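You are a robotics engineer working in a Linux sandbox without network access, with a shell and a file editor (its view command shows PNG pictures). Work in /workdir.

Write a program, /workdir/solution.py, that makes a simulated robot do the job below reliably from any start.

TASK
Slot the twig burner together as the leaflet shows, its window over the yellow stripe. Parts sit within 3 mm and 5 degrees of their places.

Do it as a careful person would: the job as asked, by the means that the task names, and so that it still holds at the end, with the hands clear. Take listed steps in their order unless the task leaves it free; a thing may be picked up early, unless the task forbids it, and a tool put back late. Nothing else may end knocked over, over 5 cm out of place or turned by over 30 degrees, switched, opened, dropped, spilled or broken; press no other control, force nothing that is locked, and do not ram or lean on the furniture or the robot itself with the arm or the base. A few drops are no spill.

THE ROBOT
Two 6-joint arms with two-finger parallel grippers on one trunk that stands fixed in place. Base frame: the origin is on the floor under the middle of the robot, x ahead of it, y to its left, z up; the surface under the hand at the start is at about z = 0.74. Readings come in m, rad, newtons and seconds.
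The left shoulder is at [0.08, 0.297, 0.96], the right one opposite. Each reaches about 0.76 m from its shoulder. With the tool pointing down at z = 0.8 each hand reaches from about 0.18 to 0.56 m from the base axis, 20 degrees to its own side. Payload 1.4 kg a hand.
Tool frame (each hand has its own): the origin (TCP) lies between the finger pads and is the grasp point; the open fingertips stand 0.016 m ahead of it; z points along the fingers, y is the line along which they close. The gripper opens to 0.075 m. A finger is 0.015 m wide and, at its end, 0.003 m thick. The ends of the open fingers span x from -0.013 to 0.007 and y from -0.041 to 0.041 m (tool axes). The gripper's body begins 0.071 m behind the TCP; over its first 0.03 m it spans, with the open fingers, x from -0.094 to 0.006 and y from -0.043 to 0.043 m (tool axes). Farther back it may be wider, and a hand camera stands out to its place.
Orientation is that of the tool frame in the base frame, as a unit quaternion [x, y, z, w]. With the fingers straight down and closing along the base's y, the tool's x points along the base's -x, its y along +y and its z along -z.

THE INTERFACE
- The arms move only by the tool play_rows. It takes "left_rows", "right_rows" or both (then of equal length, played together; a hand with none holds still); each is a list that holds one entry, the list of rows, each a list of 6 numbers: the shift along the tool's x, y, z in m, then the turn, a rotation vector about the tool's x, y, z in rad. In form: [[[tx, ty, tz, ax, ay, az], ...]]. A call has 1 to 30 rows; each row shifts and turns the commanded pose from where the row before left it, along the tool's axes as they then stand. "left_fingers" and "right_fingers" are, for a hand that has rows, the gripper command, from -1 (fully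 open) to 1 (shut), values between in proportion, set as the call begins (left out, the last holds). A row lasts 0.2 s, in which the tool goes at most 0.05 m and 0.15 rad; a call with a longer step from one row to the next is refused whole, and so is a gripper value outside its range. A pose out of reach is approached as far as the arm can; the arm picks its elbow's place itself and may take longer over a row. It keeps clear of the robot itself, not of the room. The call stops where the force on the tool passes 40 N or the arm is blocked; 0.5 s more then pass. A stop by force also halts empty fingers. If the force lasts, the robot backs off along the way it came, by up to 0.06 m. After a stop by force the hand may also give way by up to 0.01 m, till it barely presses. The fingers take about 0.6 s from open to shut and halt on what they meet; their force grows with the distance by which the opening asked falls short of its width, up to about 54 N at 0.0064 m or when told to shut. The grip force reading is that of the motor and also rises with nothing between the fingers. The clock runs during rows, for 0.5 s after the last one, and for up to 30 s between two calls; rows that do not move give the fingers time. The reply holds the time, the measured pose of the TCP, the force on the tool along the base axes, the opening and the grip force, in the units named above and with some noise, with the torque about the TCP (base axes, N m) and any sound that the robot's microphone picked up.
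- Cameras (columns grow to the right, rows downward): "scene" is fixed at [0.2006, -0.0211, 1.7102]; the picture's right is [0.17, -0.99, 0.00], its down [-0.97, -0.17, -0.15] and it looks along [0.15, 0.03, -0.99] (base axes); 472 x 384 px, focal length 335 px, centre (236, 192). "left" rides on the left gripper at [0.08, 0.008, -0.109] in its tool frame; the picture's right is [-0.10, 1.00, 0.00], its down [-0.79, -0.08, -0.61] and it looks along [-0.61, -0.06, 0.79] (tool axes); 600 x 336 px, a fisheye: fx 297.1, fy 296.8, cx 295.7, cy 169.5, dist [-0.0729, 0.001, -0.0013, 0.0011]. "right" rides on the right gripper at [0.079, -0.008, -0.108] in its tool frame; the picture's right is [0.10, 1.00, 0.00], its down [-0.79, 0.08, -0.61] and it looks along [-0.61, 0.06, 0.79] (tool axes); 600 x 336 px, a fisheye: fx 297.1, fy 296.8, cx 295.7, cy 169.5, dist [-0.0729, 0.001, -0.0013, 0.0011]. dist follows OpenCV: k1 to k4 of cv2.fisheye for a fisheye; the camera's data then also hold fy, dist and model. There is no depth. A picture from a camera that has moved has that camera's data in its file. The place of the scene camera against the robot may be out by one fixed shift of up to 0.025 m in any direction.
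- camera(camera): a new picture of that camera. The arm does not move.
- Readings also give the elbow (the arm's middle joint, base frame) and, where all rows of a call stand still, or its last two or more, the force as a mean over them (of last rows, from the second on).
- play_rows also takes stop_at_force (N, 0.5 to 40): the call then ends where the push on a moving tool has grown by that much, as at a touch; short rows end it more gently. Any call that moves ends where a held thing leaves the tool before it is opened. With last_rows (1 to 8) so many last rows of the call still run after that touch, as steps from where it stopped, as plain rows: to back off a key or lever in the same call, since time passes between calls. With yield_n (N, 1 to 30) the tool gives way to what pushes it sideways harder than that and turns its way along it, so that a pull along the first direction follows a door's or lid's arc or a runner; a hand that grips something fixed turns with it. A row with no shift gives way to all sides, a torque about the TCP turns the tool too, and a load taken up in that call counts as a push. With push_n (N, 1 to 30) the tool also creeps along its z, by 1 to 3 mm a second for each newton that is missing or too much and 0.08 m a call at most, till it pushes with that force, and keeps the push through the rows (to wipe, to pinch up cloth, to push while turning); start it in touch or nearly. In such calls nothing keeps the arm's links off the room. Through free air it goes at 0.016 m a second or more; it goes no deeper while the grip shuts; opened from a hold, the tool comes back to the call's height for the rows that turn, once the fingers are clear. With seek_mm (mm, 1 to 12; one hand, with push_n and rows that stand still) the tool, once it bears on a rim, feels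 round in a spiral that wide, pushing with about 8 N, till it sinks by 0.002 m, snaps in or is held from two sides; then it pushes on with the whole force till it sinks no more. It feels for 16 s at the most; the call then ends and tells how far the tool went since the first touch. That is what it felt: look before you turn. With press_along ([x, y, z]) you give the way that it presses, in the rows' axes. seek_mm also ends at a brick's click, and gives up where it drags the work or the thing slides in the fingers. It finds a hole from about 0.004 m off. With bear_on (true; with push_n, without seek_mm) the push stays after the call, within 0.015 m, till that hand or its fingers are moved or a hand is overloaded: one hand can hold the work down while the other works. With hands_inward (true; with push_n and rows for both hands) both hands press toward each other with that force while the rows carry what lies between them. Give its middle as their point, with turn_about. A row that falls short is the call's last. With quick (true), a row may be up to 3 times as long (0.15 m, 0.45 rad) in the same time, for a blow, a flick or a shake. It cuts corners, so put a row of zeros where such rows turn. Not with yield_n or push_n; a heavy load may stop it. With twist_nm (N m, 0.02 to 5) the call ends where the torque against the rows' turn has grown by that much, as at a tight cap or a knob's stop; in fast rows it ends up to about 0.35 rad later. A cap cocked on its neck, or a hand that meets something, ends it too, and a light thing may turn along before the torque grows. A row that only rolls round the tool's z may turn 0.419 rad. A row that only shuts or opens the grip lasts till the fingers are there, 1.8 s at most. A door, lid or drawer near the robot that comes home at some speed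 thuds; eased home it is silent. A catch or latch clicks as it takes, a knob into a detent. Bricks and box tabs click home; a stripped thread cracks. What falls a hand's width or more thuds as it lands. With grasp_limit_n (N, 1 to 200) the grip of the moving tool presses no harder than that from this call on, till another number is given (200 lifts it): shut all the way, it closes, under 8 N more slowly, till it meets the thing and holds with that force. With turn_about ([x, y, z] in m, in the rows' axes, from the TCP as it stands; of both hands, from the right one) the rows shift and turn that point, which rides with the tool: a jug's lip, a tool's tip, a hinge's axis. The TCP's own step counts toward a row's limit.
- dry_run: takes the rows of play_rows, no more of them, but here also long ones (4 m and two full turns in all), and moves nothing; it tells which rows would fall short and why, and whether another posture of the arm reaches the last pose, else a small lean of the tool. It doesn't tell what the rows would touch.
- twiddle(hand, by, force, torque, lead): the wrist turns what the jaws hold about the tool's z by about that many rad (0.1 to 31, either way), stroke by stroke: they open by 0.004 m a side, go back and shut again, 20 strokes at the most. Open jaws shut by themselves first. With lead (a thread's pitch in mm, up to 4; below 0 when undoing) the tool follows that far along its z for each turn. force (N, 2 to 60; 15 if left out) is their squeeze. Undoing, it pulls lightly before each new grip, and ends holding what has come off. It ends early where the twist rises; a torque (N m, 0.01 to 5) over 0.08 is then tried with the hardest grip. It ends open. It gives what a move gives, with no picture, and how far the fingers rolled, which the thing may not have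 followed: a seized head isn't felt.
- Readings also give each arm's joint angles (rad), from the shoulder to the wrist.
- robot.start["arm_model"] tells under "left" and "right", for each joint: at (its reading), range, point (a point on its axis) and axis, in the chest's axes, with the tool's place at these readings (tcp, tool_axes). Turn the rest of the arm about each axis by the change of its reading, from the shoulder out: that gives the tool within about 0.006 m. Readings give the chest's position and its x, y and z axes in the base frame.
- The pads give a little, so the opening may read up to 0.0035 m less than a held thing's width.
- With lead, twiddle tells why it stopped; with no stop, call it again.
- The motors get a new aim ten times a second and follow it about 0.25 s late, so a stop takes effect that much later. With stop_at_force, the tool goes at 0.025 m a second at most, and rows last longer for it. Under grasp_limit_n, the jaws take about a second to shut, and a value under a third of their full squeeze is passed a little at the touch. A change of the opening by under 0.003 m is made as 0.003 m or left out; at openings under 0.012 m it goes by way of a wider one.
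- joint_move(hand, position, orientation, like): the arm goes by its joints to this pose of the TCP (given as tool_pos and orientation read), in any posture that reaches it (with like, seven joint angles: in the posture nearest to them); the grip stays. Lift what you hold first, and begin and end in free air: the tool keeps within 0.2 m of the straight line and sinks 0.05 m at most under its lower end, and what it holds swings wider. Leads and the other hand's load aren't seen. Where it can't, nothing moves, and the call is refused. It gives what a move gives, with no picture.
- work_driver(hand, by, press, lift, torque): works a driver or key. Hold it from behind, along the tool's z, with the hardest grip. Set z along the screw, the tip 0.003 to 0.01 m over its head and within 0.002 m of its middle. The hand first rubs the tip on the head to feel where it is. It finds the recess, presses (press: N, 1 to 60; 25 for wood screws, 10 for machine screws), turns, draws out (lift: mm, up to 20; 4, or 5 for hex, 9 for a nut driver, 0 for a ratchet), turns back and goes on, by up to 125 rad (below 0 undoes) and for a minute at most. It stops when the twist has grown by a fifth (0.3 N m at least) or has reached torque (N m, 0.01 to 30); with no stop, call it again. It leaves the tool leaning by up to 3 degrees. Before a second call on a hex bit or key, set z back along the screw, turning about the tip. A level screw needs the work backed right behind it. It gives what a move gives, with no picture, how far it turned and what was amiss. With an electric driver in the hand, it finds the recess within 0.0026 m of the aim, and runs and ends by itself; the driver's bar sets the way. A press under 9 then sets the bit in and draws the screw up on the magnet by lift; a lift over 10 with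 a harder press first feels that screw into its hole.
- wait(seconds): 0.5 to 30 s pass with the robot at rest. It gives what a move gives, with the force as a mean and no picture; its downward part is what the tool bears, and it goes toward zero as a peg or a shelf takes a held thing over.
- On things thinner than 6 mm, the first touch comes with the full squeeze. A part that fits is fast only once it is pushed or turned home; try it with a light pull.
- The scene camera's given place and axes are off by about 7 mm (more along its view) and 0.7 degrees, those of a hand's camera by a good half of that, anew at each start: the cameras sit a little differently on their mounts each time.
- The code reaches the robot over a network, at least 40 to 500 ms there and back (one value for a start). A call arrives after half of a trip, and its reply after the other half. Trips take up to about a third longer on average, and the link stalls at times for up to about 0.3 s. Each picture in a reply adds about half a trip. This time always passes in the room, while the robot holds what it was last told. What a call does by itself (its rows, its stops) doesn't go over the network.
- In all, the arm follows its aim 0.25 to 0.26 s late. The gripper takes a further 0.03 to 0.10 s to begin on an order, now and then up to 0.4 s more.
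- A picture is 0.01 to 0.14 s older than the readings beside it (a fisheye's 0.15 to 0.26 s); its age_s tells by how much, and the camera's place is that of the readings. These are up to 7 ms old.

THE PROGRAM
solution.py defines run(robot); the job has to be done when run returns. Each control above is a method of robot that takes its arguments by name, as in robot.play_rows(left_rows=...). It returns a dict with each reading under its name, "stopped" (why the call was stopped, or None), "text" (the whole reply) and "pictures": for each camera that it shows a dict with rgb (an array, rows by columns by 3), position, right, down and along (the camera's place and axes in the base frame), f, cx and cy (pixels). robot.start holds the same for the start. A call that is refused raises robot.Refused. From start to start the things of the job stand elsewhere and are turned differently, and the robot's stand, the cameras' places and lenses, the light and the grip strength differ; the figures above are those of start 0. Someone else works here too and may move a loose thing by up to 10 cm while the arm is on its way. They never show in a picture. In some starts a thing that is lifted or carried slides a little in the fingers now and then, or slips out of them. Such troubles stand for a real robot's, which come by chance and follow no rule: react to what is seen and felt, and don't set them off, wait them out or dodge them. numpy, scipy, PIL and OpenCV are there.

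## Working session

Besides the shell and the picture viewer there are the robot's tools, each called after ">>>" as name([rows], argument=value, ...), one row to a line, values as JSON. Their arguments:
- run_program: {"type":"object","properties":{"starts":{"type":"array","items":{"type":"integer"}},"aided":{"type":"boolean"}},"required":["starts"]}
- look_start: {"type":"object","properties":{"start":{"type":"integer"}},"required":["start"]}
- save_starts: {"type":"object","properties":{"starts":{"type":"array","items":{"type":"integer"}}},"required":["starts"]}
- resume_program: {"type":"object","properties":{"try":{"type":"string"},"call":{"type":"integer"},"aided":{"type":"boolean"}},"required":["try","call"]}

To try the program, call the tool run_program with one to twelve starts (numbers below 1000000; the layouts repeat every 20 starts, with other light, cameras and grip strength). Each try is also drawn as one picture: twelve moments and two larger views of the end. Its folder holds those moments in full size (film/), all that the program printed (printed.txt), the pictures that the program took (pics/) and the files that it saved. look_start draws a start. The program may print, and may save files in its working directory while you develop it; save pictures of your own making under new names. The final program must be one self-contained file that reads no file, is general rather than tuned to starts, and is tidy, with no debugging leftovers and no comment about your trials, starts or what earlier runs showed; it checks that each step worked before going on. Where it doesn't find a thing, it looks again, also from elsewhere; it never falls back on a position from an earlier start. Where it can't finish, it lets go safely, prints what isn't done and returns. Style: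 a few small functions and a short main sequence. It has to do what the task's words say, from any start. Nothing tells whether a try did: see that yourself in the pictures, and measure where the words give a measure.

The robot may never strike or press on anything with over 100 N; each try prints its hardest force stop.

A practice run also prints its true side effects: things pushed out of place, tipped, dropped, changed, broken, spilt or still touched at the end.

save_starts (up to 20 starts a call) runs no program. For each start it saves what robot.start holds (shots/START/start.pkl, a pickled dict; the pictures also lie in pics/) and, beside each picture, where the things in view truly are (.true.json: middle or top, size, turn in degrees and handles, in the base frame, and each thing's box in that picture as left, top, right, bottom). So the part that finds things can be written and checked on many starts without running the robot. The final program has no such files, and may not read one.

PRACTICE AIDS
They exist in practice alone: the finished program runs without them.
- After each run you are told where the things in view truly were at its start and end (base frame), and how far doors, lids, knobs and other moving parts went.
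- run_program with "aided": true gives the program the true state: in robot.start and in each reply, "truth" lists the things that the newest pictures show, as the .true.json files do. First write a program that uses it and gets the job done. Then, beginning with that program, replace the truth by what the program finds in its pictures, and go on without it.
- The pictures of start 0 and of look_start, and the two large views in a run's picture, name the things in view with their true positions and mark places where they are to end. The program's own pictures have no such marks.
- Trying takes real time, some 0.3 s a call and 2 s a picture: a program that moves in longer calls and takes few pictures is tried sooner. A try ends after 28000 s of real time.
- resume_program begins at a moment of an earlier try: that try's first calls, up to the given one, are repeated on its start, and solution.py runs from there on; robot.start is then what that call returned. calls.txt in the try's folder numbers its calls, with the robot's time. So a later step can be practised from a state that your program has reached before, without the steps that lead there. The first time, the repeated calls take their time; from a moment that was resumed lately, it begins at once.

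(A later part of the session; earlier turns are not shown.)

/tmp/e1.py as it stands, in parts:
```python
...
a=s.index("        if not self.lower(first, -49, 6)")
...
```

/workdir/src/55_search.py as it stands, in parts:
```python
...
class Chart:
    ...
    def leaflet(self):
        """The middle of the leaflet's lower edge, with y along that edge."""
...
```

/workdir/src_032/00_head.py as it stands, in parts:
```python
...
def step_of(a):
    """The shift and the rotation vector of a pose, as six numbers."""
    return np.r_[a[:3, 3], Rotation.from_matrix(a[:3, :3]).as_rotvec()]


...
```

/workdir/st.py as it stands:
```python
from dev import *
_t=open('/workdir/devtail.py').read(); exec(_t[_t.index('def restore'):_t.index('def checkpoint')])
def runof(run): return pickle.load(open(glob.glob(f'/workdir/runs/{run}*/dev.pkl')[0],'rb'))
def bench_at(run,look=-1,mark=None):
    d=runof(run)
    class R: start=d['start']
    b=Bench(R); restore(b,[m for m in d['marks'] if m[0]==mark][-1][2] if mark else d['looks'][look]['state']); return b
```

>>> run_program(starts=[100,103,108,109,110,111,112,113,116,117,118,119])

```text
start 100: the program ran to its end; ended at 722 s after 504 calls; force stops 0; side effects: none; picture: runs/034_start100/film.png
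truly, at the start (base frame, m): side plate middle [0.443, 0.311, 0.808], turned -1.0 degrees; side plate middle [0.442, 0.275, 0.808], turned -1.0 degrees; plain plate middle [0.442, 0.239, 0.801], turned -1.0 degrees; window plate middle [0.442, 0.203, 0.801], turned -1.0 degrees; fire grate middle [0.233, -0.049, 0.752], turned -4.0 degrees; firebrick liner middle [0.51, -0.109, 0.803], turned -91.0 degrees; firebrick liner middle [0.509, -0.161, 0.803], turned -91.0 degrees; flue top middle [0.345, -0.19, 0.75], turned 3.0 degrees; lower pot bar middle [0.229, 0.22, 0.762], turned 8.0 degrees; upper pot bar middle [0.235, 0.181, 0.762], turned 8.0 degrees; plate comb middle [0.442, 0.257, 0.756], turned -91.0 degrees; bar comb middle [0.232, 0.201, 0.749], turned -82.0 degrees; burner foot plate middle [0.375, 0.075, 0.746], turned -90.0 degrees; liner comb middle [0.51, -0.135, 0.752], turned -91.0 degrees; leaflet middle [0.678, 0.066, 0.873], turned -90.0 degrees
truly, at the end (base frame, m): side plate middle [0.376, 0.027, 0.807], turned 0.0 degrees; side plate middle [0.376, 0.123, 0.807], turned 0.0 degrees; plain plate middle [0.424, 0.075, 0.807], turned -90.0 degrees; window plate middle [0.327, 0.074, 0.807], turned -90.0 degrees; fire grate middle [0.375, 0.075, 0.756], turned -90.0 degrees; firebrick liner middle [0.376, 0.111, 0.801], turned -90.0 degrees; flue top middle [0.375, 0.074, 0.872], turned -90.0 degrees; lower pot bar middle [0.374, 0.074, 0.884], turned 0.0 degrees; upper pot bar middle [0.375, 0.074, 0.884], turned -90.0 degrees; blanket middle [0.419, -0.427, 0.763], its own corners [[0.283, -0.424, 0.741], [0.389, -0.472, 0.741], [0.487, -0.38, 0.745], [0.446, -0.512, 0.741]], 21% lying open; plate comb middle [0.442, 0.257, 0.756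], turned -91.0 degrees; bar comb middle [0.231, 0.202, 0.749], turned -82.0 degrees; burner foot plate middle [0.375, 0.075, 0.746], turned -90.0 degrees; liner comb middle [0.509, -0.137, 0.752], turned -91.0 degrees
calls 504 pics 148 cpu 55

start 103: the program ran to its end; ended at 336 s after 102 calls; force stops 0; side effects: none; picture: runs/034_start103/film.png
truly, at the start (base frame, m): side plate middle [0.521, 0.197, 0.808], turned 0.0 degrees; side plate middle [0.521, 0.161, 0.808], turned 0.0 degrees; plain plate middle [0.521, 0.125, 0.801], turned 0.0 degrees; window plate middle [0.521, 0.089, 0.801], turned 0.0 degrees; fire grate middle [0.336, -0.241, 0.752], turned 147.0 degrees; firebrick liner middle [0.602, -0.165, 0.803], turned -94.0 degrees; firebrick liner middle [0.598, -0.217, 0.803], turned -94.0 degrees; flue top middle [0.466, -0.236, 0.75], turned -94.0 degrees; lower pot bar middle [0.338, 0.102, 0.762], turned -13.0 degrees; upper pot bar middle [0.329, 0.063, 0.762], turned -13.0 degrees; bar comb middle [0.333, 0.082, 0.749], turned -103.0 degrees; plate comb middle [0.521, 0.143, 0.756], turned -90.0 degrees; blanket middle [0.519, -0.527, 0.763], its own corners [[0.384, -0.524, 0.741], [0.489, -0.572, 0.741], [0.588, -0.48, 0.745], [0.546, -0.612, 0.741]], 21% lying open; burner foot plate middle [0.475, -0.025, 0.746], turned -90.0 degrees
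truly, at the end (base frame, m): side plate middle [0.521, 0.197, 0.808], turned 0.0 degrees; side plate middle [0.521, 0.161, 0.808], turned 0.0 degrees; plain plate middle [0.521, 0.125, 0.801], turned 0.0 degrees; window plate middle [0.521, 0.089, 0.801], turned 0.0 degrees; fire grate middle [0.336, -0.241, 0.752], turned 147.0 degrees; firebrick liner middle [0.602, -0.165, 0.803], turned -94.0 degrees; firebrick liner middle [0.598, -0.217, 0.803], turned -94.0 degrees; flue top middle [0.466, -0.236, 0.75], turned -94.0 degrees; lower pot bar middle [0.338, 0.102, 0.762], turned -13.0 degrees; upper pot bar middle [0.329, 0.063, 0.762], turned -13.0 degrees; blanket middle [0.519, -0.527, 0.763], its own corners [[0.384, -0.524, 0.741], [0.489, -0.572, 0.741], [0.588, -0.48, 0.745], [0.546, -0.612, 0.741]], 21% lying open; bar comb middle [0.333, 0.082, 0.749], turned -103.0 degrees; plate comb middle [0.521, 0.143, 0.756], turned -90.0 degrees; liner comb middle [0.6, -0.191, 0.752], turned -94.0 degrees
Setback: the plate comb is not to be found.
Setback: the plate comb is not to be found.
Setback: the plate comb is not to be found.
Setback: the plate comb is not to be found.
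Not done: the fire grate is not in its place.
Not done: the left liner is not in its place.
Not done: the right liner is not in its place.
Not done: the right side plate is not in its place.
Not done: the left side plate is not in its place.
Not done: the plain plate is not in its place.
Not done: the window plate is not in its place.
Not done: the flue top is not in its place.
Not done: the lower pot bar is not in its place.
Not done: the upper pot bar is not in its place.
calls 102 pics 36 cpu 154

start 108: the program ran to its end; ended at 745 s after 534 calls; force stops 0; side effects: none; picture: runs/034_start108/film.png
truly, at the start (base frame, m): side plate middle [0.474, 0.301, 0.808], turned 12.0 degrees; side plate middle [0.482, 0.266, 0.808], turned 12.0 degrees; plain plate middle [0.489, 0.231, 0.801], turned 12.0 degrees; window plate middle [0.497, 0.196, 0.801], turned 12.0 degrees; fire grate middle [0.278, -0.065, 0.752], turned 5.0 degrees; firebrick liner middle [0.544, -0.094, 0.803], turned -83.0 degrees; firebrick liner middle [0.551, -0.146, 0.803], turned -83.0 degrees; flue top middle [0.329, -0.221, 0.75], turned -23.0 degrees; lower pot bar middle [0.326, 0.311, 0.762], turned 0.0 degrees; upper pot bar middle [0.326, 0.271, 0.762], turned 0.0 degrees; bar comb middle [0.326, 0.291, 0.749], turned -90.0 degrees; burner foot plate middle [0.425, 0.075, 0.746], turned -90.0 degrees; plate comb middle [0.486, 0.249, 0.756], turned -78.0 degrees; liner comb middle [0.547, -0.12, 0.752], turned -83.0 degrees
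truly, at the end (base frame, m): side plate middle [0.425, 0.027, 0.807], turned 0.0 degrees; side plate middle [0.425, 0.123, 0.807], turned 0.0 degrees; plain plate middle [0.474, 0.075, 0.807], turned -90.0 degrees; window plate middle [0.378, 0.075, 0.807], turned -90.0 degrees; fire grate middle [0.425, 0.075, 0.756], turned 90.0 degrees; firebrick liner middle [0.426, 0.111, 0.801], turned -90.0 degrees; flue top middle [0.425, 0.074, 0.872], turned -90.0 degrees; lower pot bar middle [0.425, 0.074, 0.885], turned 0.0 degrees; upper pot bar middle [0.425, 0.074, 0.885], turned -90.0 degrees; bar comb middle [0.326, 0.291, 0.749], turned -90.0 degrees; blanket middle [0.469, -0.427, 0.763], its own corners [[0.333, -0.424, 0.741], [0.439, -0.472, 0.741], [0.537, -0.38, 0.745], [0.496, -0.512, 0.741]], 21% lying open; plate comb middle [0.485, 0.251, 0.756], turned -78.0 degrees; burner foot plate middle [0.425, 0.075, 0.746], turned -90.0 degrees
calls 534 pics 144 cpu 55

start 109: the program ran to its end; ended at 831 s after 583 calls; force stops 0; side effects: none; picture: runs/034_start109/film.png
truly, at the start (base frame, m): side plate middle [0.503, 0.245, 0.808], turned 8.0 degrees; side plate middle [0.508, 0.21, 0.808], turned 8.0 degrees; plain plate middle [0.513, 0.174, 0.801], turned 8.0 degrees; window plate middle [0.518, 0.138, 0.801], turned 8.0 degrees; fire grate middle [0.383, -0.124, 0.752], turned -12.0 degrees; firebrick liner middle [0.503, -0.158, 0.803], turned -102.0 degrees; firebrick liner middle [0.492, -0.209, 0.803], turned -102.0 degrees; flue top middle [0.339, -0.282, 0.75], turned 8.0 degrees; lower pot bar middle [0.289, 0.2, 0.762], turned -8.0 degrees; upper pot bar middle [0.284, 0.16, 0.762], turned -8.0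 degrees; blanket middle [0.469, -0.477, 0.763], its own corners [[0.333, -0.474, 0.741], [0.439, -0.522, 0.741], [0.538, -0.43, 0.745], [0.496, -0.562, 0.741]], 21% lying open; bar comb middle [0.286, 0.18, 0.749], turned -98.0 degrees; liner comb middle [0.497, -0.184, 0.752], turned -102.0 degrees
truly, at the end (base frame, m): side plate middle [0.426, -0.023, 0.807], turned 1.0 degrees; side plate middle [0.425, 0.073, 0.807], turned 1.0 degrees; plain plate middle [0.473, 0.026, 0.807], turned -90.0 degrees; window plate middle [0.377, 0.024, 0.807], turned -90.0 degrees; fire grate middle [0.425, 0.026, 0.756], turned -90.0 degrees; firebrick liner middle [0.425, 0.061, 0.801], turned -90.0 degrees; flue top middle [0.425, 0.024, 0.872], turned 90.0 degrees; lower pot bar middle [0.426, 0.025, 0.884], turned 0.0 degrees; upper pot bar middle [0.425, 0.025, 0.884], turned -90.0 degrees; blanket middle [0.469, -0.477, 0.763], its own corners [[0.333, -0.474, 0.741], [0.439, -0.522, 0.741], [0.538, -0.43, 0.745], [0.496, -0.562, 0.741]], 21% lying open; bar comb middle [0.286, 0.181, 0.749], turned -98.0 degrees; plate comb middle [0.511, 0.193, 0.756], turned -82.0 degrees; liner comb middle [0.496, -0.186, 0.752], turned -102.0 degrees
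calls 583 pics 155 cpu 57

start 110: the program ran to its end; ended at 740 s after 502 calls; force stops 0; side effects: none; picture: runs/034_start110/film.png
truly, at the start (base frame, m): side plate middle [0.525, 0.3, 0.808], turned 2.0 degrees; side plate middle [0.527, 0.264, 0.808], turned 2.0 degrees; plain plate middle [0.528, 0.228, 0.801], turned 2.0 degrees; window plate middle [0.53, 0.192, 0.801], turned 2.0 degrees; fire grate middle [0.596, -0.19, 0.752], turned -113.0 degrees; firebrick liner middle [0.609, -0.053, 0.803], turned -88.0 degrees; firebrick liner middle [0.611, -0.105, 0.803], turned -88.0 degrees; flue top middle [0.43, -0.228, 0.75], turned 116.0 degrees; lower pot bar middle [0.332, 0.232, 0.762], turned -4.0 degrees; upper pot bar middle [0.329, 0.192, 0.762], turned -4.0 degrees; blanket middle [0.519, -0.427, 0.763], its own corners [[0.383, -0.424, 0.741], [0.489, -0.472, 0.741], [0.588, -0.38, 0.745], [0.546, -0.512, 0.741]], 21% lying open; bar comb middle [0.331, 0.212, 0.749], turned -94.0 degrees
truly, at the end (base frame, m): side plate middle [0.475, 0.027, 0.807], turned 0.0 degrees; side plate middle [0.474, 0.123, 0.807], turned 0.0 degrees; plain plate middle [0.523, 0.075, 0.807], turned -90.0 degrees; window plate middle [0.427, 0.075, 0.807], turned -90.0 degrees; fire grate middle [0.475, 0.076, 0.756], turned -90.0 degrees; firebrick liner middle [0.475, 0.111, 0.801], turned -90.0 degrees; flue top middle [0.475, 0.076, 0.872], turned 90.0 degrees; lower pot bar middle [0.475, 0.076, 0.885], turned 0.0 degrees; upper pot bar middle [0.475, 0.076, 0.885], turned -90.0 degrees; bar comb middle [0.33, 0.213, 0.749], turned -94.0 degrees; blanket middle [0.519, -0.427, 0.763], its own corners [[0.383,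 -0.424, 0.741], [0.489, -0.472, 0.741], [0.588, -0.38, 0.745], [0.546, -0.512, 0.741]], 21% lying open; plate comb middle [0.527, 0.246, 0.756], turned -88.0 degrees
calls 502 pics 143 cpu 56

start 111: the program ran to its end; ended at 686 s after 488 calls; force stops 0; side effects: none; picture: runs/034_start111/film.png
truly, at the start (base frame, m): side plate middle [0.495, 0.295, 0.808], turned 6.0 degrees; side plate middle [0.499, 0.259, 0.808], turned 6.0 degrees; plain plate middle [0.503, 0.224, 0.801], turned 6.0 degrees; window plate middle [0.507, 0.188, 0.801], turned 6.0 degrees; fire grate middle [0.492, -0.234, 0.752], turned -169.0 degrees; firebrick liner middle [0.525, -0.043, 0.803], turned -93.0 degrees; firebrick liner middle [0.522, -0.095, 0.803], turned -93.0 degrees; flue top middle [0.306, -0.119, 0.75], turned -114.0 degrees; lower pot bar middle [0.297, 0.277, 0.762], turned 17.0 degrees; upper pot bar middle [0.309, 0.238, 0.762], turned 17.0 degrees; burner foot plate middle [0.425, 0.075, 0.746], turned -90.0 degrees; liner comb middle [0.524, -0.069, 0.752], turned -93.0 degrees; bar comb middle [0.303, 0.258, 0.749], turned -73.0 degrees; plate comb middle [0.501, 0.242, 0.756], turned -84.0 degrees
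truly, at the end (base frame, m): side plate middle [0.425, 0.027, 0.807], turned 0.0 degrees; side plate middle [0.424, 0.123, 0.807], turned 1.0 degrees; plain plate middle [0.473, 0.076, 0.807], turned -90.0 degrees; window plate middle [0.376, 0.074, 0.807], turned -90.0 degrees; fire grate middle [0.425, 0.076, 0.756], turned 90.0 degrees; firebrick liner middle [0.425, 0.112, 0.801], turned -90.0 degrees; flue top middle [0.425, 0.075, 0.872], turned -89.0 degrees; lower pot bar middle [0.424, 0.075, 0.884], turned 0.0 degrees; upper pot bar middle [0.424, 0.075, 0.884], turned -90.0 degrees; bar comb middle [0.303, 0.259, 0.749], turned -74.0 degrees; blanket middle [0.469, -0.427, 0.763], its own corners [[0.333, -0.424, 0.741], [0.439, -0.472, 0.741], [0.538, -0.38, 0.745], [0.496, -0.512, 0.741]], 21% lying open; plate comb middle [0.501, 0.242, 0.756], turned -84.0 degrees; burner foot plate middle [0.425, 0.075, 0.746], turned -90.0 degrees
calls 488 pics 142 cpu 59

start 112: the program ran to its end; ended at 796 s after 544 calls; force stops 0; side effects: none; picture: runs/034_start112/film.png
truly, at the start (base frame, m): side plate middle [0.483, 0.3, 0.808], turned 9.0 degrees; side plate middle [0.489, 0.264, 0.808], turned 9.0 degrees; plain plate middle [0.494, 0.229, 0.801], turned 9.0 degrees; window plate middle [0.5, 0.193, 0.801], turned 9.0 degrees; fire grate middle [0.278, 0.105, 0.752], turned 82.0 degrees; firebrick liner middle [0.526, -0.069, 0.803], turned -94.0 degrees; firebrick liner middle [0.523, -0.12, 0.803], turned -94.0 degrees; flue top middle [0.37, -0.114, 0.75], turned -115.0 degrees; lower pot bar middle [0.318, 0.233, 0.762], turned -7.0 degrees; upper pot bar middle [0.313, 0.193, 0.762], turned -7.0 degrees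; burner foot plate middle [0.425, 0.075, 0.746], turned -90.0 degrees; bar comb middle [0.315, 0.213, 0.749], turned -97.0 degrees; liner comb middle [0.524, -0.095, 0.752], turned -94.0 degrees; plate comb middle [0.491, 0.247, 0.756], turned -81.0 degrees; leaflet middle [0.69, 0.058, 0.873], turned -90.0 degrees
truly, at the end (base frame, m): side plate middle [0.426, 0.027, 0.807], turned 0.0 degrees; side plate middle [0.426, 0.123, 0.807], turned 0.0 degrees; plain plate middle [0.474, 0.074, 0.807], turned -90.0 degrees; window plate middle [0.378, 0.075, 0.807], turned -90.0 degrees; fire grate middle [0.425, 0.076, 0.756], turned -90.0 degrees; firebrick liner middle [0.426, 0.111, 0.801], turned -90.0 degrees; flue top middle [0.425, 0.075, 0.872], turned -90.0 degrees; lower pot bar middle [0.425, 0.075, 0.884], turned 0.0 degrees; upper pot bar middle [0.425, 0.075, 0.884], turned -90.0 degrees; blanket middle [0.469, -0.427, 0.763], its own corners [[0.333, -0.424, 0.741], [0.439, -0.472, 0.741], [0.537, -0.38, 0.745], [0.496, -0.512, 0.741]], 21% lying open; bar comb middle [0.315, 0.215, 0.749], turned -97.0 degrees; plate comb middle [0.491, 0.247, 0.756], turned -81.0 degrees; liner comb middle [0.523, -0.099, 0.752], turned -93.0 degrees; burner foot plate middle [0.425, 0.075, 0.746], turned -90.0 degrees
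calls 544 pics 149 cpu 58

start 113: the program ran to its end; ended at 463 s after 275 calls; force stops 0; side effects: none; picture: runs/034_start113/film.png
truly, at the start (base frame, m): side plate middle [0.525, 0.359, 0.808], turned -2.0 degrees; side plate middle [0.523, 0.323, 0.808], turned -2.0 degrees; plain plate middle [0.522, 0.287, 0.801], turned -2.0 degrees; window plate middle [0.52, 0.251, 0.801], turned -2.0 degrees; fire grate middle [0.316, -0.121, 0.752], turned -162.0 degrees; firebrick liner middle [0.594, -0.055, 0.803], turned -88.0 degrees; firebrick liner middle [0.596, -0.107, 0.803], turned -88.0 degrees; flue top middle [0.472, -0.151, 0.75], turned 92.0 degrees; lower pot bar middle [0.362, 0.312, 0.762], turned -14.0 degrees; upper pot bar middle [0.353, 0.274, 0.762], turned -14.0 degrees; bar comb middle [0.357, 0.293, 0.749], turned -104.0 degrees; plate comb middle [0.523, 0.305, 0.756], turned -92.0 degrees; burner foot plate middle [0.475, 0.125, 0.746], turned -90.0 degrees; liner comb middle [0.595, -0.081, 0.752], turned -88.0 degrees
truly, at the end (base frame, m): side plate middle [0.474, 0.077, 0.807], turned 0.0 degrees; side plate middle [0.476, 0.175, 0.807], turned 0.0 degrees; plain plate middle [0.522, 0.287, 0.801], turned -2.0 degrees; window plate middle [0.52, 0.251, 0.801], turned -2.0 degrees; fire grate middle [0.475, 0.126, 0.756], turned -90.0 degrees; firebrick liner middle [0.475, 0.161, 0.801], turned -90.0 degrees; firebrick liner middle [0.475, 0.089, 0.801], turned -90.0 degrees; flue top middle [0.472, -0.151, 0.75], turned 92.0 degrees; lower pot bar middle [0.362, 0.312, 0.762], turned -14.0 degrees; upper pot bar middle [0.353, 0.274, 0.762], turned -14.0 degrees; bar comb middle [0.357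, 0.293, 0.749], turned -104.0 degrees; blanket middle [0.519, -0.377, 0.763], its own corners [[0.383, -0.374, 0.741], [0.489, -0.422, 0.741], [0.587, -0.33, 0.745], [0.546, -0.462, 0.741]], 21% lying open; plate comb middle [0.523, 0.305, 0.756], turned -92.0 degrees; burner foot plate middle [0.475, 0.125, 0.746], turned -90.0 degrees
Setback: no hand reaches both the plain plate and its place.
Setback: no hand reaches both the plain plate and its place.
Setback: no hand reaches both the plain plate and its place.
Setback: no hand reaches both the plain plate and its place.
Not done: the plain plate is not in its place.
Not done: the window plate is not in its place.
Not done: the flue top is not in its place.
Not done: the lower pot bar is not in its place.
Not done: the upper pot bar is not in its place.
calls 275 pics 78 cpu 41

start 116: the program ran to its end; ended at 755 s after 570 calls; force stops 0; side effects: none; picture: runs/034_start116/film.png
truly, at the start (base frame, m): side plate middle [0.563, 0.245, 0.808], turned 2.0 degrees; side plate middle [0.564, 0.209, 0.808], turned 2.0 degrees; plain plate middle [0.565, 0.173, 0.801], turned 2.0 degrees; window plate middle [0.566, 0.137, 0.801], turned 2.0 degrees; fire grate middle [0.325, 0.054, 0.752], turned -72.0 degrees; firebrick liner middle [0.517, -0.132, 0.803], turned -78.0 degrees; firebrick liner middle [0.528, -0.183, 0.803], turned -78.0 degrees; flue top middle [0.36, -0.232, 0.75], turned 131.0 degrees; lower pot bar middle [0.393, 0.221, 0.762], turned -19.0 degrees; upper pot bar middle [0.38, 0.183, 0.762], turned -19.0 degrees; bar comb middle [0.386, 0.202, 0.749], turned -109.0 degrees; burner foot plate middle [0.475, 0.025, 0.746], turned -90.0 degrees; plate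 comb middle [0.564, 0.191, 0.756], turned -88.0 degrees; liner comb middle [0.522, -0.158, 0.752], turned -78.0 degrees
truly, at the end (base frame, m): side plate middle [0.476, -0.023, 0.807], turned 0.0 degrees; side plate middle [0.475, 0.073, 0.807], turned 0.0 degrees; plain plate middle [0.523, 0.024, 0.807], turned -90.0 degrees; window plate middle [0.427, 0.024, 0.807], turned -90.0 degrees; fire grate middle [0.475, 0.025, 0.756], turned -90.0 degrees; firebrick liner middle [0.475, 0.061, 0.801], turned -90.0 degrees; flue top middle [0.475, 0.024, 0.872], turned 90.0 degrees; lower pot bar middle [0.476, 0.024, 0.885], turned 0.0 degrees; upper pot bar middle [0.475, 0.024, 0.885], turned -90.0 degrees; blanket middle [0.519, -0.477, 0.763], its own corners [[0.383, -0.474, 0.741], [0.489, -0.522, 0.741], [0.587, -0.43, 0.745], [0.546, -0.562, 0.741]], 21% lying open; bar comb middle [0.386, 0.202, 0.749], turned -109.0 degrees; liner comb middle [0.522, -0.158, 0.752], turned -78.0 degrees; plate comb middle [0.564, 0.192, 0.756], turned -89.0 degrees
calls 570 pics 154 cpu 56

start 117: the program ran to its end; ended at 258 s after 118 calls; force stops 0; side effects: none; picture: runs/034_start117/film.png
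truly, at the start (base frame, m): side plate middle [0.487, 0.262, 0.808], turned -7.0 degrees; side plate middle [0.483, 0.226, 0.808], turned -7.0 degrees; plain plate middle [0.478, 0.191, 0.801], turned -7.0 degrees; window plate middle [0.474, 0.155, 0.801], turned -7.0 degrees; fire grate middle [0.285, -0.244, 0.752], turned 179.0 degrees; firebrick liner middle [0.545, -0.118, 0.803], turned -106.0 degrees; firebrick liner middle [0.531, -0.168, 0.803], turned -106.0 degrees; flue top middle [0.4, -0.155, 0.75], turned -83.0 degrees; lower pot bar middle [0.33, 0.238, 0.762], turned -3.0 degrees; upper pot bar middle [0.328, 0.198, 0.762], turned -3.0 degrees; blanket middle [0.469, -0.477, 0.763], its own corners [[0.333, -0.474, 0.741], [0.439, -0.522, 0.741], [0.538, -0.43, 0.745], [0.496, -0.562, 0.741]], 21% lying open; bar comb middle [0.329, 0.218, 0.749], turned -93.0 degrees; plate comb middle [0.48, 0.208, 0.756], turned -97.0 degrees
truly, at the end (base frame, m): side plate middle [0.487, 0.262, 0.808], turned -7.0 degrees; side plate middle [0.483, 0.226, 0.808], turned -7.0 degrees; plain plate middle [0.478, 0.191, 0.801], turned -7.0 degrees; window plate middle [0.474, 0.155, 0.801], turned -7.0 degrees; fire grate middle [0.425, 0.026, 0.756], turned 90.0 degrees; firebrick liner middle [0.533, 0.0, 0.753], turned 0.0 degrees; firebrick liner middle [0.531, -0.168, 0.803], turned -106.0 degrees; flue top middle [0.4, -0.155, 0.75], turned -83.0 degrees; lower pot bar middle [0.33, 0.238, 0.762], turned -3.0 degrees; upper pot bar middle [0.328, 0.198, 0.762], turned -3.0 degrees; blanket middle [0.469, -0.477, 0.763], its own corners [[0.333, -0.474, 0.741], [0.439, -0.522, 0.741], [0.538, -0.43, 0.745], [0.496, -0.562, 0.741]], 21% lying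 open; bar comb middle [0.329, 0.218, 0.749], turned -93.0 degrees; plate comb middle [0.48, 0.208, 0.756], turned -97.0 degrees; liner comb middle [0.538, -0.143, 0.752], turned -106.0 degrees
Setback: the left liner has fallen.
Setback: no hand reaches both the left liner and its place.
Setback: no hand reaches both the left liner and its place.
Setback: no hand reaches both the left liner and its place.
Not done: the left liner is not in its place.
Not done: the right liner is not in its place.
Not done: the right side plate is not in its place.
Not done: the left side plate is not in its place.
Not done: the plain plate is not in its place.
Not done: the window plate is not in its place.
Not done: the flue top is not in its place.
Not done: the lower pot bar is not in its place.
Not done: the upper pot bar is not in its place.
calls 118 pics 36 cpu 32

start 118: the program ran to its end; ended at 870 s after 635 calls; force stops 0; side effects: none; picture: runs/034_start118/film.png
truly, at the start (base frame, m): side plate middle [0.486, 0.305, 0.808], turned -9.0 degrees; side plate middle [0.48, 0.269, 0.808], turned -9.0 degrees; plain plate middle [0.474, 0.234, 0.801], turned -9.0 degrees; window plate middle [0.469, 0.198, 0.801], turned -9.0 degrees; fire grate middle [0.271, 0.088, 0.752], turned 45.0 degrees; firebrick liner middle [0.545, -0.079, 0.803], turned -99.0 degrees; firebrick liner middle [0.537, -0.13, 0.803], turned -99.0 degrees; flue top middle [0.339, -0.11, 0.75], turned -81.0 degrees; lower pot bar middle [0.333, 0.248, 0.762], turned -16.0 degrees; upper pot bar middle [0.322, 0.209, 0.762], turned -16.0 degrees; bar comb middle [0.327, 0.229, 0.749], turned -106.0 degrees; plate comb middle [0.477, 0.251, 0.756], turned -99.0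 degrees; burner foot plate middle [0.425, 0.075, 0.746], turned -90.0 degrees; liner comb middle [0.541, -0.104, 0.752], turned -99.0 degrees
truly, at the end (base frame, m): side plate middle [0.426, 0.027, 0.807], turned 0.0 degrees; side plate middle [0.426, 0.123, 0.807], turned 0.0 degrees; plain plate middle [0.473, 0.075, 0.807], turned -90.0 degrees; window plate middle [0.377, 0.075, 0.807], turned -90.0 degrees; fire grate middle [0.425, 0.075, 0.756], turned -90.0 degrees; firebrick liner middle [0.424, 0.111, 0.801], turned -90.0 degrees; flue top middle [0.425, 0.076, 0.872], turned -90.0 degrees; lower pot bar middle [0.425, 0.076, 0.884], turned 0.0 degrees; upper pot bar middle [0.425, 0.076, 0.884], turned -90.0 degrees; blanket middle [0.469, -0.427, 0.763], its own corners [[0.333, -0.424, 0.741], [0.439, -0.472, 0.741], [0.537, -0.38, 0.745], [0.496, -0.512, 0.741]], 21% lying open; bar comb middle [0.327, 0.229, 0.749], turned -106.0 degrees; plate comb middle [0.477, 0.251, 0.756], turned -99.0 degrees; burner foot plate middle [0.425, 0.075, 0.746], turned -90.0 degrees
Setback: the right liner does not go in.
calls 635 pics 178 cpu 62

start 119: the program ran to its end; ended at 755 s after 586 calls; force stops 0; side effects: none; picture: runs/034_start119/film.png
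truly, at the start (base frame, m): side plate middle [0.541, 0.242, 0.808], turned -1.0 degrees; side plate middle [0.54, 0.206, 0.808], turned -1.0 degrees; plain plate middle [0.54, 0.17, 0.801], turned -1.0 degrees; window plate middle [0.539, 0.134, 0.801], turned -1.0 degrees; fire grate middle [0.281, -0.097, 0.752], turned 79.0 degrees; firebrick liner middle [0.562, -0.13, 0.803], turned -89.0 degrees; firebrick liner middle [0.563, -0.182, 0.803], turned -89.0 degrees; flue top middle [0.357, -0.285, 0.75], turned -7.0 degrees; lower pot bar middle [0.34, 0.198, 0.762], turned 5.0 degrees; upper pot bar middle [0.344, 0.158, 0.762], turned 5.0 degrees; burner foot plate middle [0.425, 0.025, 0.746], turned -90.0 degrees; liner comb middle [0.563, -0.156, 0.752], turned -89.0 degrees; bar comb middle [0.342, 0.178, 0.749], turned -85.0 degrees; blanket middle [0.469, -0.477, 0.763], its own corners [[0.333, -0.474, 0.741], [0.439, -0.522, 0.741], [0.537, -0.43, 0.745], [0.496, -0.562, 0.741]], 21% lying open; plate comb middle [0.54, 0.188, 0.756], turned -91.0 degrees
truly, at the end (base frame, m): side plate middle [0.425, -0.023, 0.807], turned 0.0 degrees; side plate middle [0.425, 0.073, 0.807], turned 0.0 degrees; plain plate middle [0.473, 0.026, 0.807], turned -90.0 degrees; window plate middle [0.377, 0.026, 0.807], turned -90.0 degrees; fire grate middle [0.425, 0.025, 0.756], turned 90.0 degrees; firebrick liner middle [0.425, 0.061, 0.801], turned -90.0 degrees; firebrick liner middle [0.425, -0.011, 0.801], turned -90.0 degrees; flue top middle [0.425, 0.025, 0.872], turned -90.0 degrees; lower pot bar middle [0.425, 0.025, 0.884], turned 0.0 degrees; upper pot bar middle [0.425, 0.025, 0.884], turned -90.0 degrees; blanket middle [0.469, -0.477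, 0.763], its own corners [[0.333, -0.474, 0.741], [0.439, -0.522, 0.741], [0.537, -0.43, 0.745], [0.496, -0.562, 0.741]], 21% lying open; bar comb middle [0.341, 0.181, 0.749], turned -85.0 degrees; plate comb middle [0.54, 0.189, 0.756], turned -91.0 degrees; liner comb middle [0.563, -0.157, 0.752], turned -89.0 degrees
calls 586 pics 158 cpu 56
```

```bash
cd /workdir; ./sm 034 | cut -c1-600; grep -h SLID runs/034*/log.txt | grep -o '| [a-z ]* ok n[0-9]* q[0-9.]* d[0-9./]* SLID[0-9.]*' | head -40; grep search runs/034_start103/log.txt | head -20
```

```text
034_start100  |FG@13 r15L11 |LL@48 r25 |RL@89 r15 |RSP@129 l15 |LSP@170 l15 tops[ 35.8 -21.1] tops[ 36. -36.2] |PP@225 l20 |WP@289 l15 tops[ 36.8 -35.6] |FT@348 r20xx |LPB@423 l0/20 |UPB@459 l0/-30
034_start103  * setback the plate comb is not to be found  S:s0.36  S:s0.32  S:s0.25  S:s0.35  S:s0.22  S:s0.33  S:l0.17  S:l0.3  S:r0.2  S:l0.13  S:r0.25  S:l0.09  S:r0.16  S:l0.14  S:r0.18  * setback the plate comb is not to be found  S:s0.37  S:s0.32  S:s0.24  S:s0.35  S:s0.22  S:s0.3  S:l0.07  S:l0.28  S:r0.2  S:r0.24  S:l0.18  S:l0.31  S:r0.24  S:l0.16  S:r0.11  S:l0.16  S:r0.09  * setback the plate comb is not to be found  S:s0.37  S:s0.32  S:s0.25  S:s0.35  S:s0.22  S:s0.29  S:l0.19  S:l0.3  S:r0.2  S:l0.15  S:r0.22  S:l0.06  S:r0.12  S:l0.16  S:r0.1  * setback the plate comb is not to 
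034_start108  |FG@13 l15 |LL@56 r35 |RL@103 r20 |RSP@149 l15x |LSP@208 l15 tops[ 35.8 -35.9] |PP@257 l40 |WP@327 l20 tops[ 35.9 -35.6] |FT@387 r30 |LPB@449 l15 |UPB@487 l20/20
034_start109  |FG@12 r15 |LL@50 r20 |RL@94 r15 |RSP@137 l15 |LSP@180 l15 tops[ 36.1 -36.1] |PP@230 l35 |WP@313 l15x tops[ 36.3 -36.2] |FT@418 r20x |LPB@497 l15/35 |UPB@538 l15/20
034_start110  |FG@12 r30L11 |LL@53 r45 |RL@99 r40 |RSP@144 l20 |LSP@186 l15 tops[ 36.2 -36.2] |PP@237 l50 |WP@304 l30 tops[ 35.6 -37.6] |FT@370 r40 |LPB@417 l15 |UPB@453 l30/20
034_start111  |FG@13 r20 |LL@54 r35 |RL@100 r20 |RSP@147 l15 |LSP@190 l15 tops[ 36.3 -36.4] |PP@234 l35 |WP@294 l20 tops[ 36.4 -36.6] |FT@356  S:s0.5 l20 |LPB@406 l10 |UPB@443 l15/20
034_start112  |FG@13 r15 |LL@55 r30 |RL@104 r15 |RSP@151 l15 |LSP@198 l15 tops[ 36.4 -35.8] |PP@248 l35x |WP@358 l15 tops[ 36.5 -36. ] |FT@420 l15 |LPB@465 l10 |UPB@499 l35/20
034_start113  |FG@12 l15x |LL@67 r55 |RL@114 r35 |RSP@158 l15 |LSP@200 l15 tops[ 36. -35.9] |PP@243  * setback no hand reaches both the plain plate and its place  tops[ 36. -35.8] |PP@253  * setback no hand reaches both the plain plate and its place  tops[ 35.7 -35.9] |PP@263  * setback no hand reaches both the plain plate and its place  tops[ 35.9 -36. ] |PP@273  * setback no hand reaches both the plain plate and its place 
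034_start116  |FG@13 r15 |LL@56 r30 |RL@96 r15 |RSP@146 l25 |LSP@188 l20 tops[ 35.7 -36.1] |PP@236 l50 |WP@327 l25 tops[ 35.8 -36.8] |FT@422 r25 |LPB@464 l20 |UPB@506 l20/-30x
034_start117  |FG@12 r15 |LL@51 r25 !76 the held thing left the to  * slip left liner [504.7 -21.3 810.9]  * setback the left liner has fallen  |LL@90  S:s0.63  S:l0.74  * setback no hand reaches both the left liner and its place  |LL@112  * setback no hand reaches both the left liner and its place  |LL@118  * setback no hand reaches both the left liner and its place 
034_start118  |FG@13 r15/-15 |LL@56 r35 |RL@103 r15xxxxx * setback the right liner does not go in x |RL@231 r20 |RSP@275 l15 |LSP@326 l15 tops[ 36.1 -35.6] |PP@378 l35 |WP@446 l15 tops[ 36.2 -36.1] |FT@508 l15 |LPB@553 l15 |UPB@591 l40/20
034_start119  |FG@13 l0/15 |LL@53 r20 |RL@100 r15 |RSP@145 l15 |LSP@188 l15 tops[ 35.7 -36.5] |PP@236 l40 |WP@310 l20x tops[ 36.5 -35.7] |FT@407 r15xx |LPB@506 l15 |UPB@539 l15/-30
| right liner ok n55 q0.85 d6.5/4.9 SLID0.73
| right liner ok n51 q0.83 d12.8/8.5 SLID0.67
| right liner ok n47 q0.84 d5.7/2.0 SLID0.69
| right liner ok n51 q0.83 d5.8/2.0 SLID0.65
| right liner ok n50 q0.83 d11.8/6.0 SLID0.58
| right liner ok n33 q0.85 d10.6/6.3 SLID0.59
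  search scene foot plate 0.36 [525.  107.5  -5. ]
  search scene liner comb 0.33 [327.5  75.  -15. ]
  search scene plate comb 0.25 [182.5 120.  -90. ]
  search scene bar comb 0.35 [ 230. -175.   85.]
  search scene flue top 0.24 [ 345.  -242.5   60. ]
  search scene fire grate 0.32 [ 337.5 -252.5   55. ]
  search left plate comb 0.11 [547.5 125.   -5. ]
  search left flue top 0.26 [ 462.5 -257.5   -5. ]
  search right plate comb 0.19 [322.5 382.5  80. ]
  search right flue top 0.32 [ 460.  -242.5  -10. ]
  search left plate comb 0.17 [555.  132.5 -15. ]
  search right plate comb 0.23 [292.5 302.5  80. ]
  search left plate comb 0.18 [540. 170.  -5.]
  search right plate comb 0.09 [ 460.  -457.5  -30. ]
  search left plate comb 0.11 [585.  172.5  -5. ]
  search right plate comb 0.12 [ 482.5 -487.5  -20. ]
  search scene foot plate 0.36 [525.  107.5  -5. ]
  search scene liner comb 0.32 [327.5  75.  -15. ]
  search scene plate comb 0.25 [182.5 117.5 -90. ]
  search scene bar comb 0.35 [ 230. -170.  -90.]
```

```bash
cd /workdir && python3 - <<'E'
from st import *
d=runof('034_start103')
im=d['looks'][0]['data']['rgb']; print({k:v for k,v in d['looks'][0]['data'].items() if k!='rgb'})
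o=cv2.resize(im[:,:,::-1],None,fx=1.75,fy=1.75,interpolation=cv2.INTER_CUBIC)
h=[d['looks'][i]['data']['rgb'][::-1,::-1,::-1] for i in (1,2)]
cv2.imwrite('view/a.png',np.hstack([o,np.vstack(h)]))
E
```

```text
{'position': array([ 0.15, -0.41,  1.72]), 'right': array([ 0.8, -0.6,  0. ]), 'down': array([-0.54, -0.71, -0.46]), 'along': array([ 0.28,  0.37, -0.89]), 'f': 424.7, 'cx': 236.0, 'cy': 192.0, 'age_s': 0.084}
```

View /workdir/view/a.png

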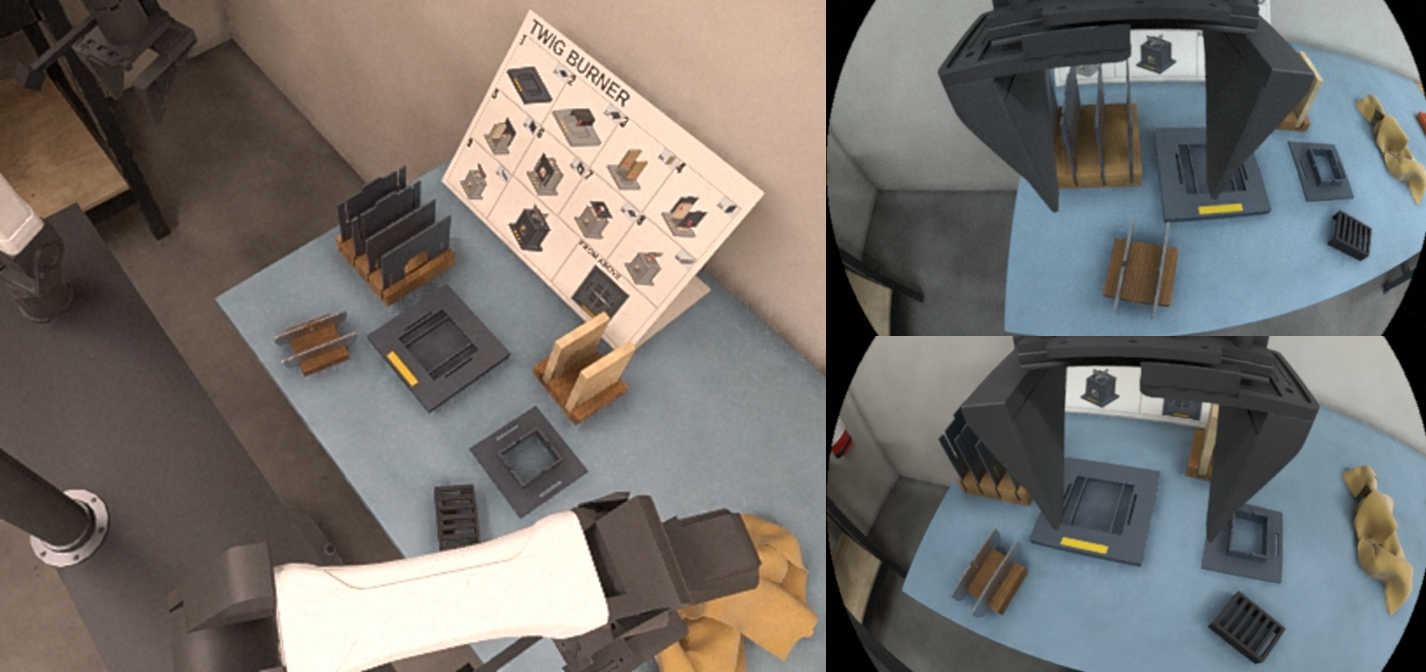

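>>> save_starts(starts=[1020,1021,1022,1023,1024,1025,1026,1027,1028,1029,1030,1031,1032,1033,1034,1035,1036,1037,1038,1039])

```text
shots/1020: start.pkl, pics/000_scene.true.json, pics/000_right.true.json, pics/000_left.true.json
shots/1021: start.pkl, pics/000_scene.true.json, pics/000_right.true.json, pics/000_left.true.json
shots/1022: start.pkl, pics/000_scene.true.json, pics/000_right.true.json, pics/000_left.true.json
shots/1023: start.pkl, pics/000_scene.true.json, pics/000_right.true.json, pics/000_left.true.json
shots/1024: start.pkl, pics/000_scene.true.json, pics/000_right.true.json, pics/000_left.true.json
shots/1025: start.pkl, pics/000_scene.true.json, pics/000_right.true.json, pics/000_left.true.json
shots/1026: start.pkl, pics/000_scene.true.json, pics/000_right.true.json, pics/000_left.true.json
shots/1027: start.pkl, pics/000_scene.true.json, pics/000_right.true.json, pics/000_left.true.json
shots/1028: start.pkl, pics/000_scene.true.json, pics/000_right.true.json, pics/000_left.true.json
shots/1029: start.pkl, pics/000_scene.true.json, pics/000_right.true.json, pics/000_left.true.json
shots/1030: start.pkl, pics/000_scene.true.json, pics/000_right.true.json, pics/000_left.true.json
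shots/1031: start.pkl, pics/000_scene.true.json, pics/000_right.true.json, pics/000_left.true.json
shots/1032: start.pkl, pics/000_scene.true.json, pics/000_right.true.json, pics/000_left.true.json
shots/1033: start.pkl, pics/000_scene.true.json, pics/000_right.true.json, pics/000_left.true.json
shots/1034: start.pkl, pics/000_scene.true.json, pics/000_right.true.json, pics/000_left.true.json
shots/1035: start.pkl, pics/000_scene.true.json, pics/000_right.true.json, pics/000_left.true.json
shots/1036: start.pkl, pics/000_scene.true.json, pics/000_right.true.json, pics/000_left.true.json
shots/1037: start.pkl, pics/000_scene.true.json, pics/000_right.true.json, pics/000_left.true.json
shots/1038: start.pkl, pics/000_scene.true.json, pics/000_right.true.json, pics/000_left.true.json
shots/1039: start.pkl, pics/000_scene.true.json, pics/000_right.true.json, pics/000_left.true.json
```

>>> save_starts(starts=[1040,1041,1042,1043,1044,1045,1046,1047,1048,1049,1050,1051,1052,1053,1054,1055,1056,1057,1058,1059])

```text
shots/1040: start.pkl, pics/000_scene.true.json, pics/000_right.true.json, pics/000_left.true.json
shots/1041: start.pkl, pics/000_scene.true.json, pics/000_right.true.json, pics/000_left.true.json
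shots/1042: start.pkl, pics/000_scene.true.json, pics/000_right.true.json, pics/000_left.true.json
shots/1043: start.pkl, pics/000_scene.true.json, pics/000_right.true.json, pics/000_left.true.json
shots/1044: start.pkl, pics/000_scene.true.json, pics/000_right.true.json, pics/000_left.true.json
shots/1045: start.pkl, pics/000_scene.true.json, pics/000_right.true.json, pics/000_left.true.json
shots/1046: start.pkl, pics/000_scene.true.json, pics/000_right.true.json, pics/000_left.true.json
shots/1047: start.pkl, pics/000_scene.true.json, pics/000_right.true.json, pics/000_left.true.json
shots/1048: start.pkl, pics/000_scene.true.json, pics/000_right.true.json, pics/000_left.true.json
shots/1049: start.pkl, pics/000_scene.true.json, pics/000_right.true.json, pics/000_left.true.json
shots/1050: start.pkl, pics/000_scene.true.json, pics/000_right.true.json, pics/000_left.true.json
shots/1051: start.pkl, pics/000_scene.true.json, pics/000_right.true.json, pics/000_left.true.json
shots/1052: start.pkl, pics/000_scene.true.json, pics/000_right.true.json, pics/000_left.true.json
shots/1053: start.pkl, pics/000_scene.true.json, pics/000_right.true.json, pics/000_left.true.json
shots/1054: start.pkl, pics/000_scene.true.json, pics/000_right.true.json, pics/000_left.true.json
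shots/1055: start.pkl, pics/000_scene.true.json, pics/000_right.true.json, pics/000_left.true.json
shots/1056: start.pkl, pics/000_scene.true.json, pics/000_right.true.json, pics/000_left.true.json
shots/1057: start.pkl, pics/000_scene.true.json, pics/000_right.true.json, pics/000_left.true.json
shots/1058: start.pkl, pics/000_scene.true.json, pics/000_right.true.json, pics/000_left.true.json
shots/1059: start.pkl, pics/000_scene.true.json, pics/000_right.true.json, pics/000_left.true.json
```

```bash
cd /workdir && cat lay.py lay_t.py; python3 - <<'E'
from st import *
b=bench_at('034_start103',look=1); print(step_of(b.leaflet.pose))
E
ls -d runs/0{25,26,28,32,34}* | wc -l
```

```text
"""offline benches for the 20 layouts"""
from st import *
from t7 import things
RUNS={0:40,2:42,3:43,5:45,6:46,7:47,8:48,9:49,10:50,11:51,12:52,13:53}
def layout(i,errors=None):
    if i in RUNS: b=bench_at(f'026_start{RUNS[i]}',mark='pick fire grate')
    else:
        b=bench_at('026_start42',mark='pick fire grate'); T=things(i)
        at=lambda n,dy: pose((*T[n][0]['centre'][:2],TABLE),(T[n][0]['yaw']+dy)*DEG*Z)
        b.foot.place=at('burner foot plate',90); b.parts[0].place=at('fire grate',90); b.parts[7].place=at('flue top',0)
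        for c in b.combs: c.place=at(c.name,90); b.rack(c)
        if 'leaflet' in T: b.leaflet.place=at('leaflet',90)@pose((-0.1,0,0),24*DEG*Y)
        else: b.leaflet.place=pose((b.foot.place[0,3]+.2,b.foot.place[1,3],TABLE),24*DEG*Y)
    if errors is not None:
        rng=np.random.default_rng(errors)
        for a in b.arms: a.errors[:6]=rng.normal(size=6)*0.02*(errors>0); a.refresh()
    return b
def each(b):
    for p in b.parts:
        yield p
        p.place=b.foot.pose@p.seat; p.taken=p.done=True
if __name__=='__main__':
    for i in range(20):
        b=layout(i); out=[]
        for p in each(b):
            w=grips(b,p,b.foot.pose@p.seat)
            out.append((w[0][0].side[0]+'%d/%d/%d r%.2f g%d'%(*w[0][3][:4],w[0][3][4]*1e3) if w else '--').ljust(20))
        print(str(i).ljust(2),''.join(out))
import dev, lay, sys
from lay import *
L=[]
dev.say=lambda *a: L.append(a)
for i in range(20):
    b=layout(i); out=[]
    for p in b.parts:
        g=best_grip(b,p,p.seat)
        out.append((g.arm.side[0]+'%d/%d/%d/%d %.1f %.1f'%L[-1][2] if g else '--').ljust(23))
        p.place=b.foot.pose@p.seat.place; p.berth=p.seat
    print(str(i).ljust(2),''.join(out[k] for k in (0,1,3,5,6,7,8,9)))
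[ 0.46 -0.24  0.74 -0.01  0.42  0.07]
51
```

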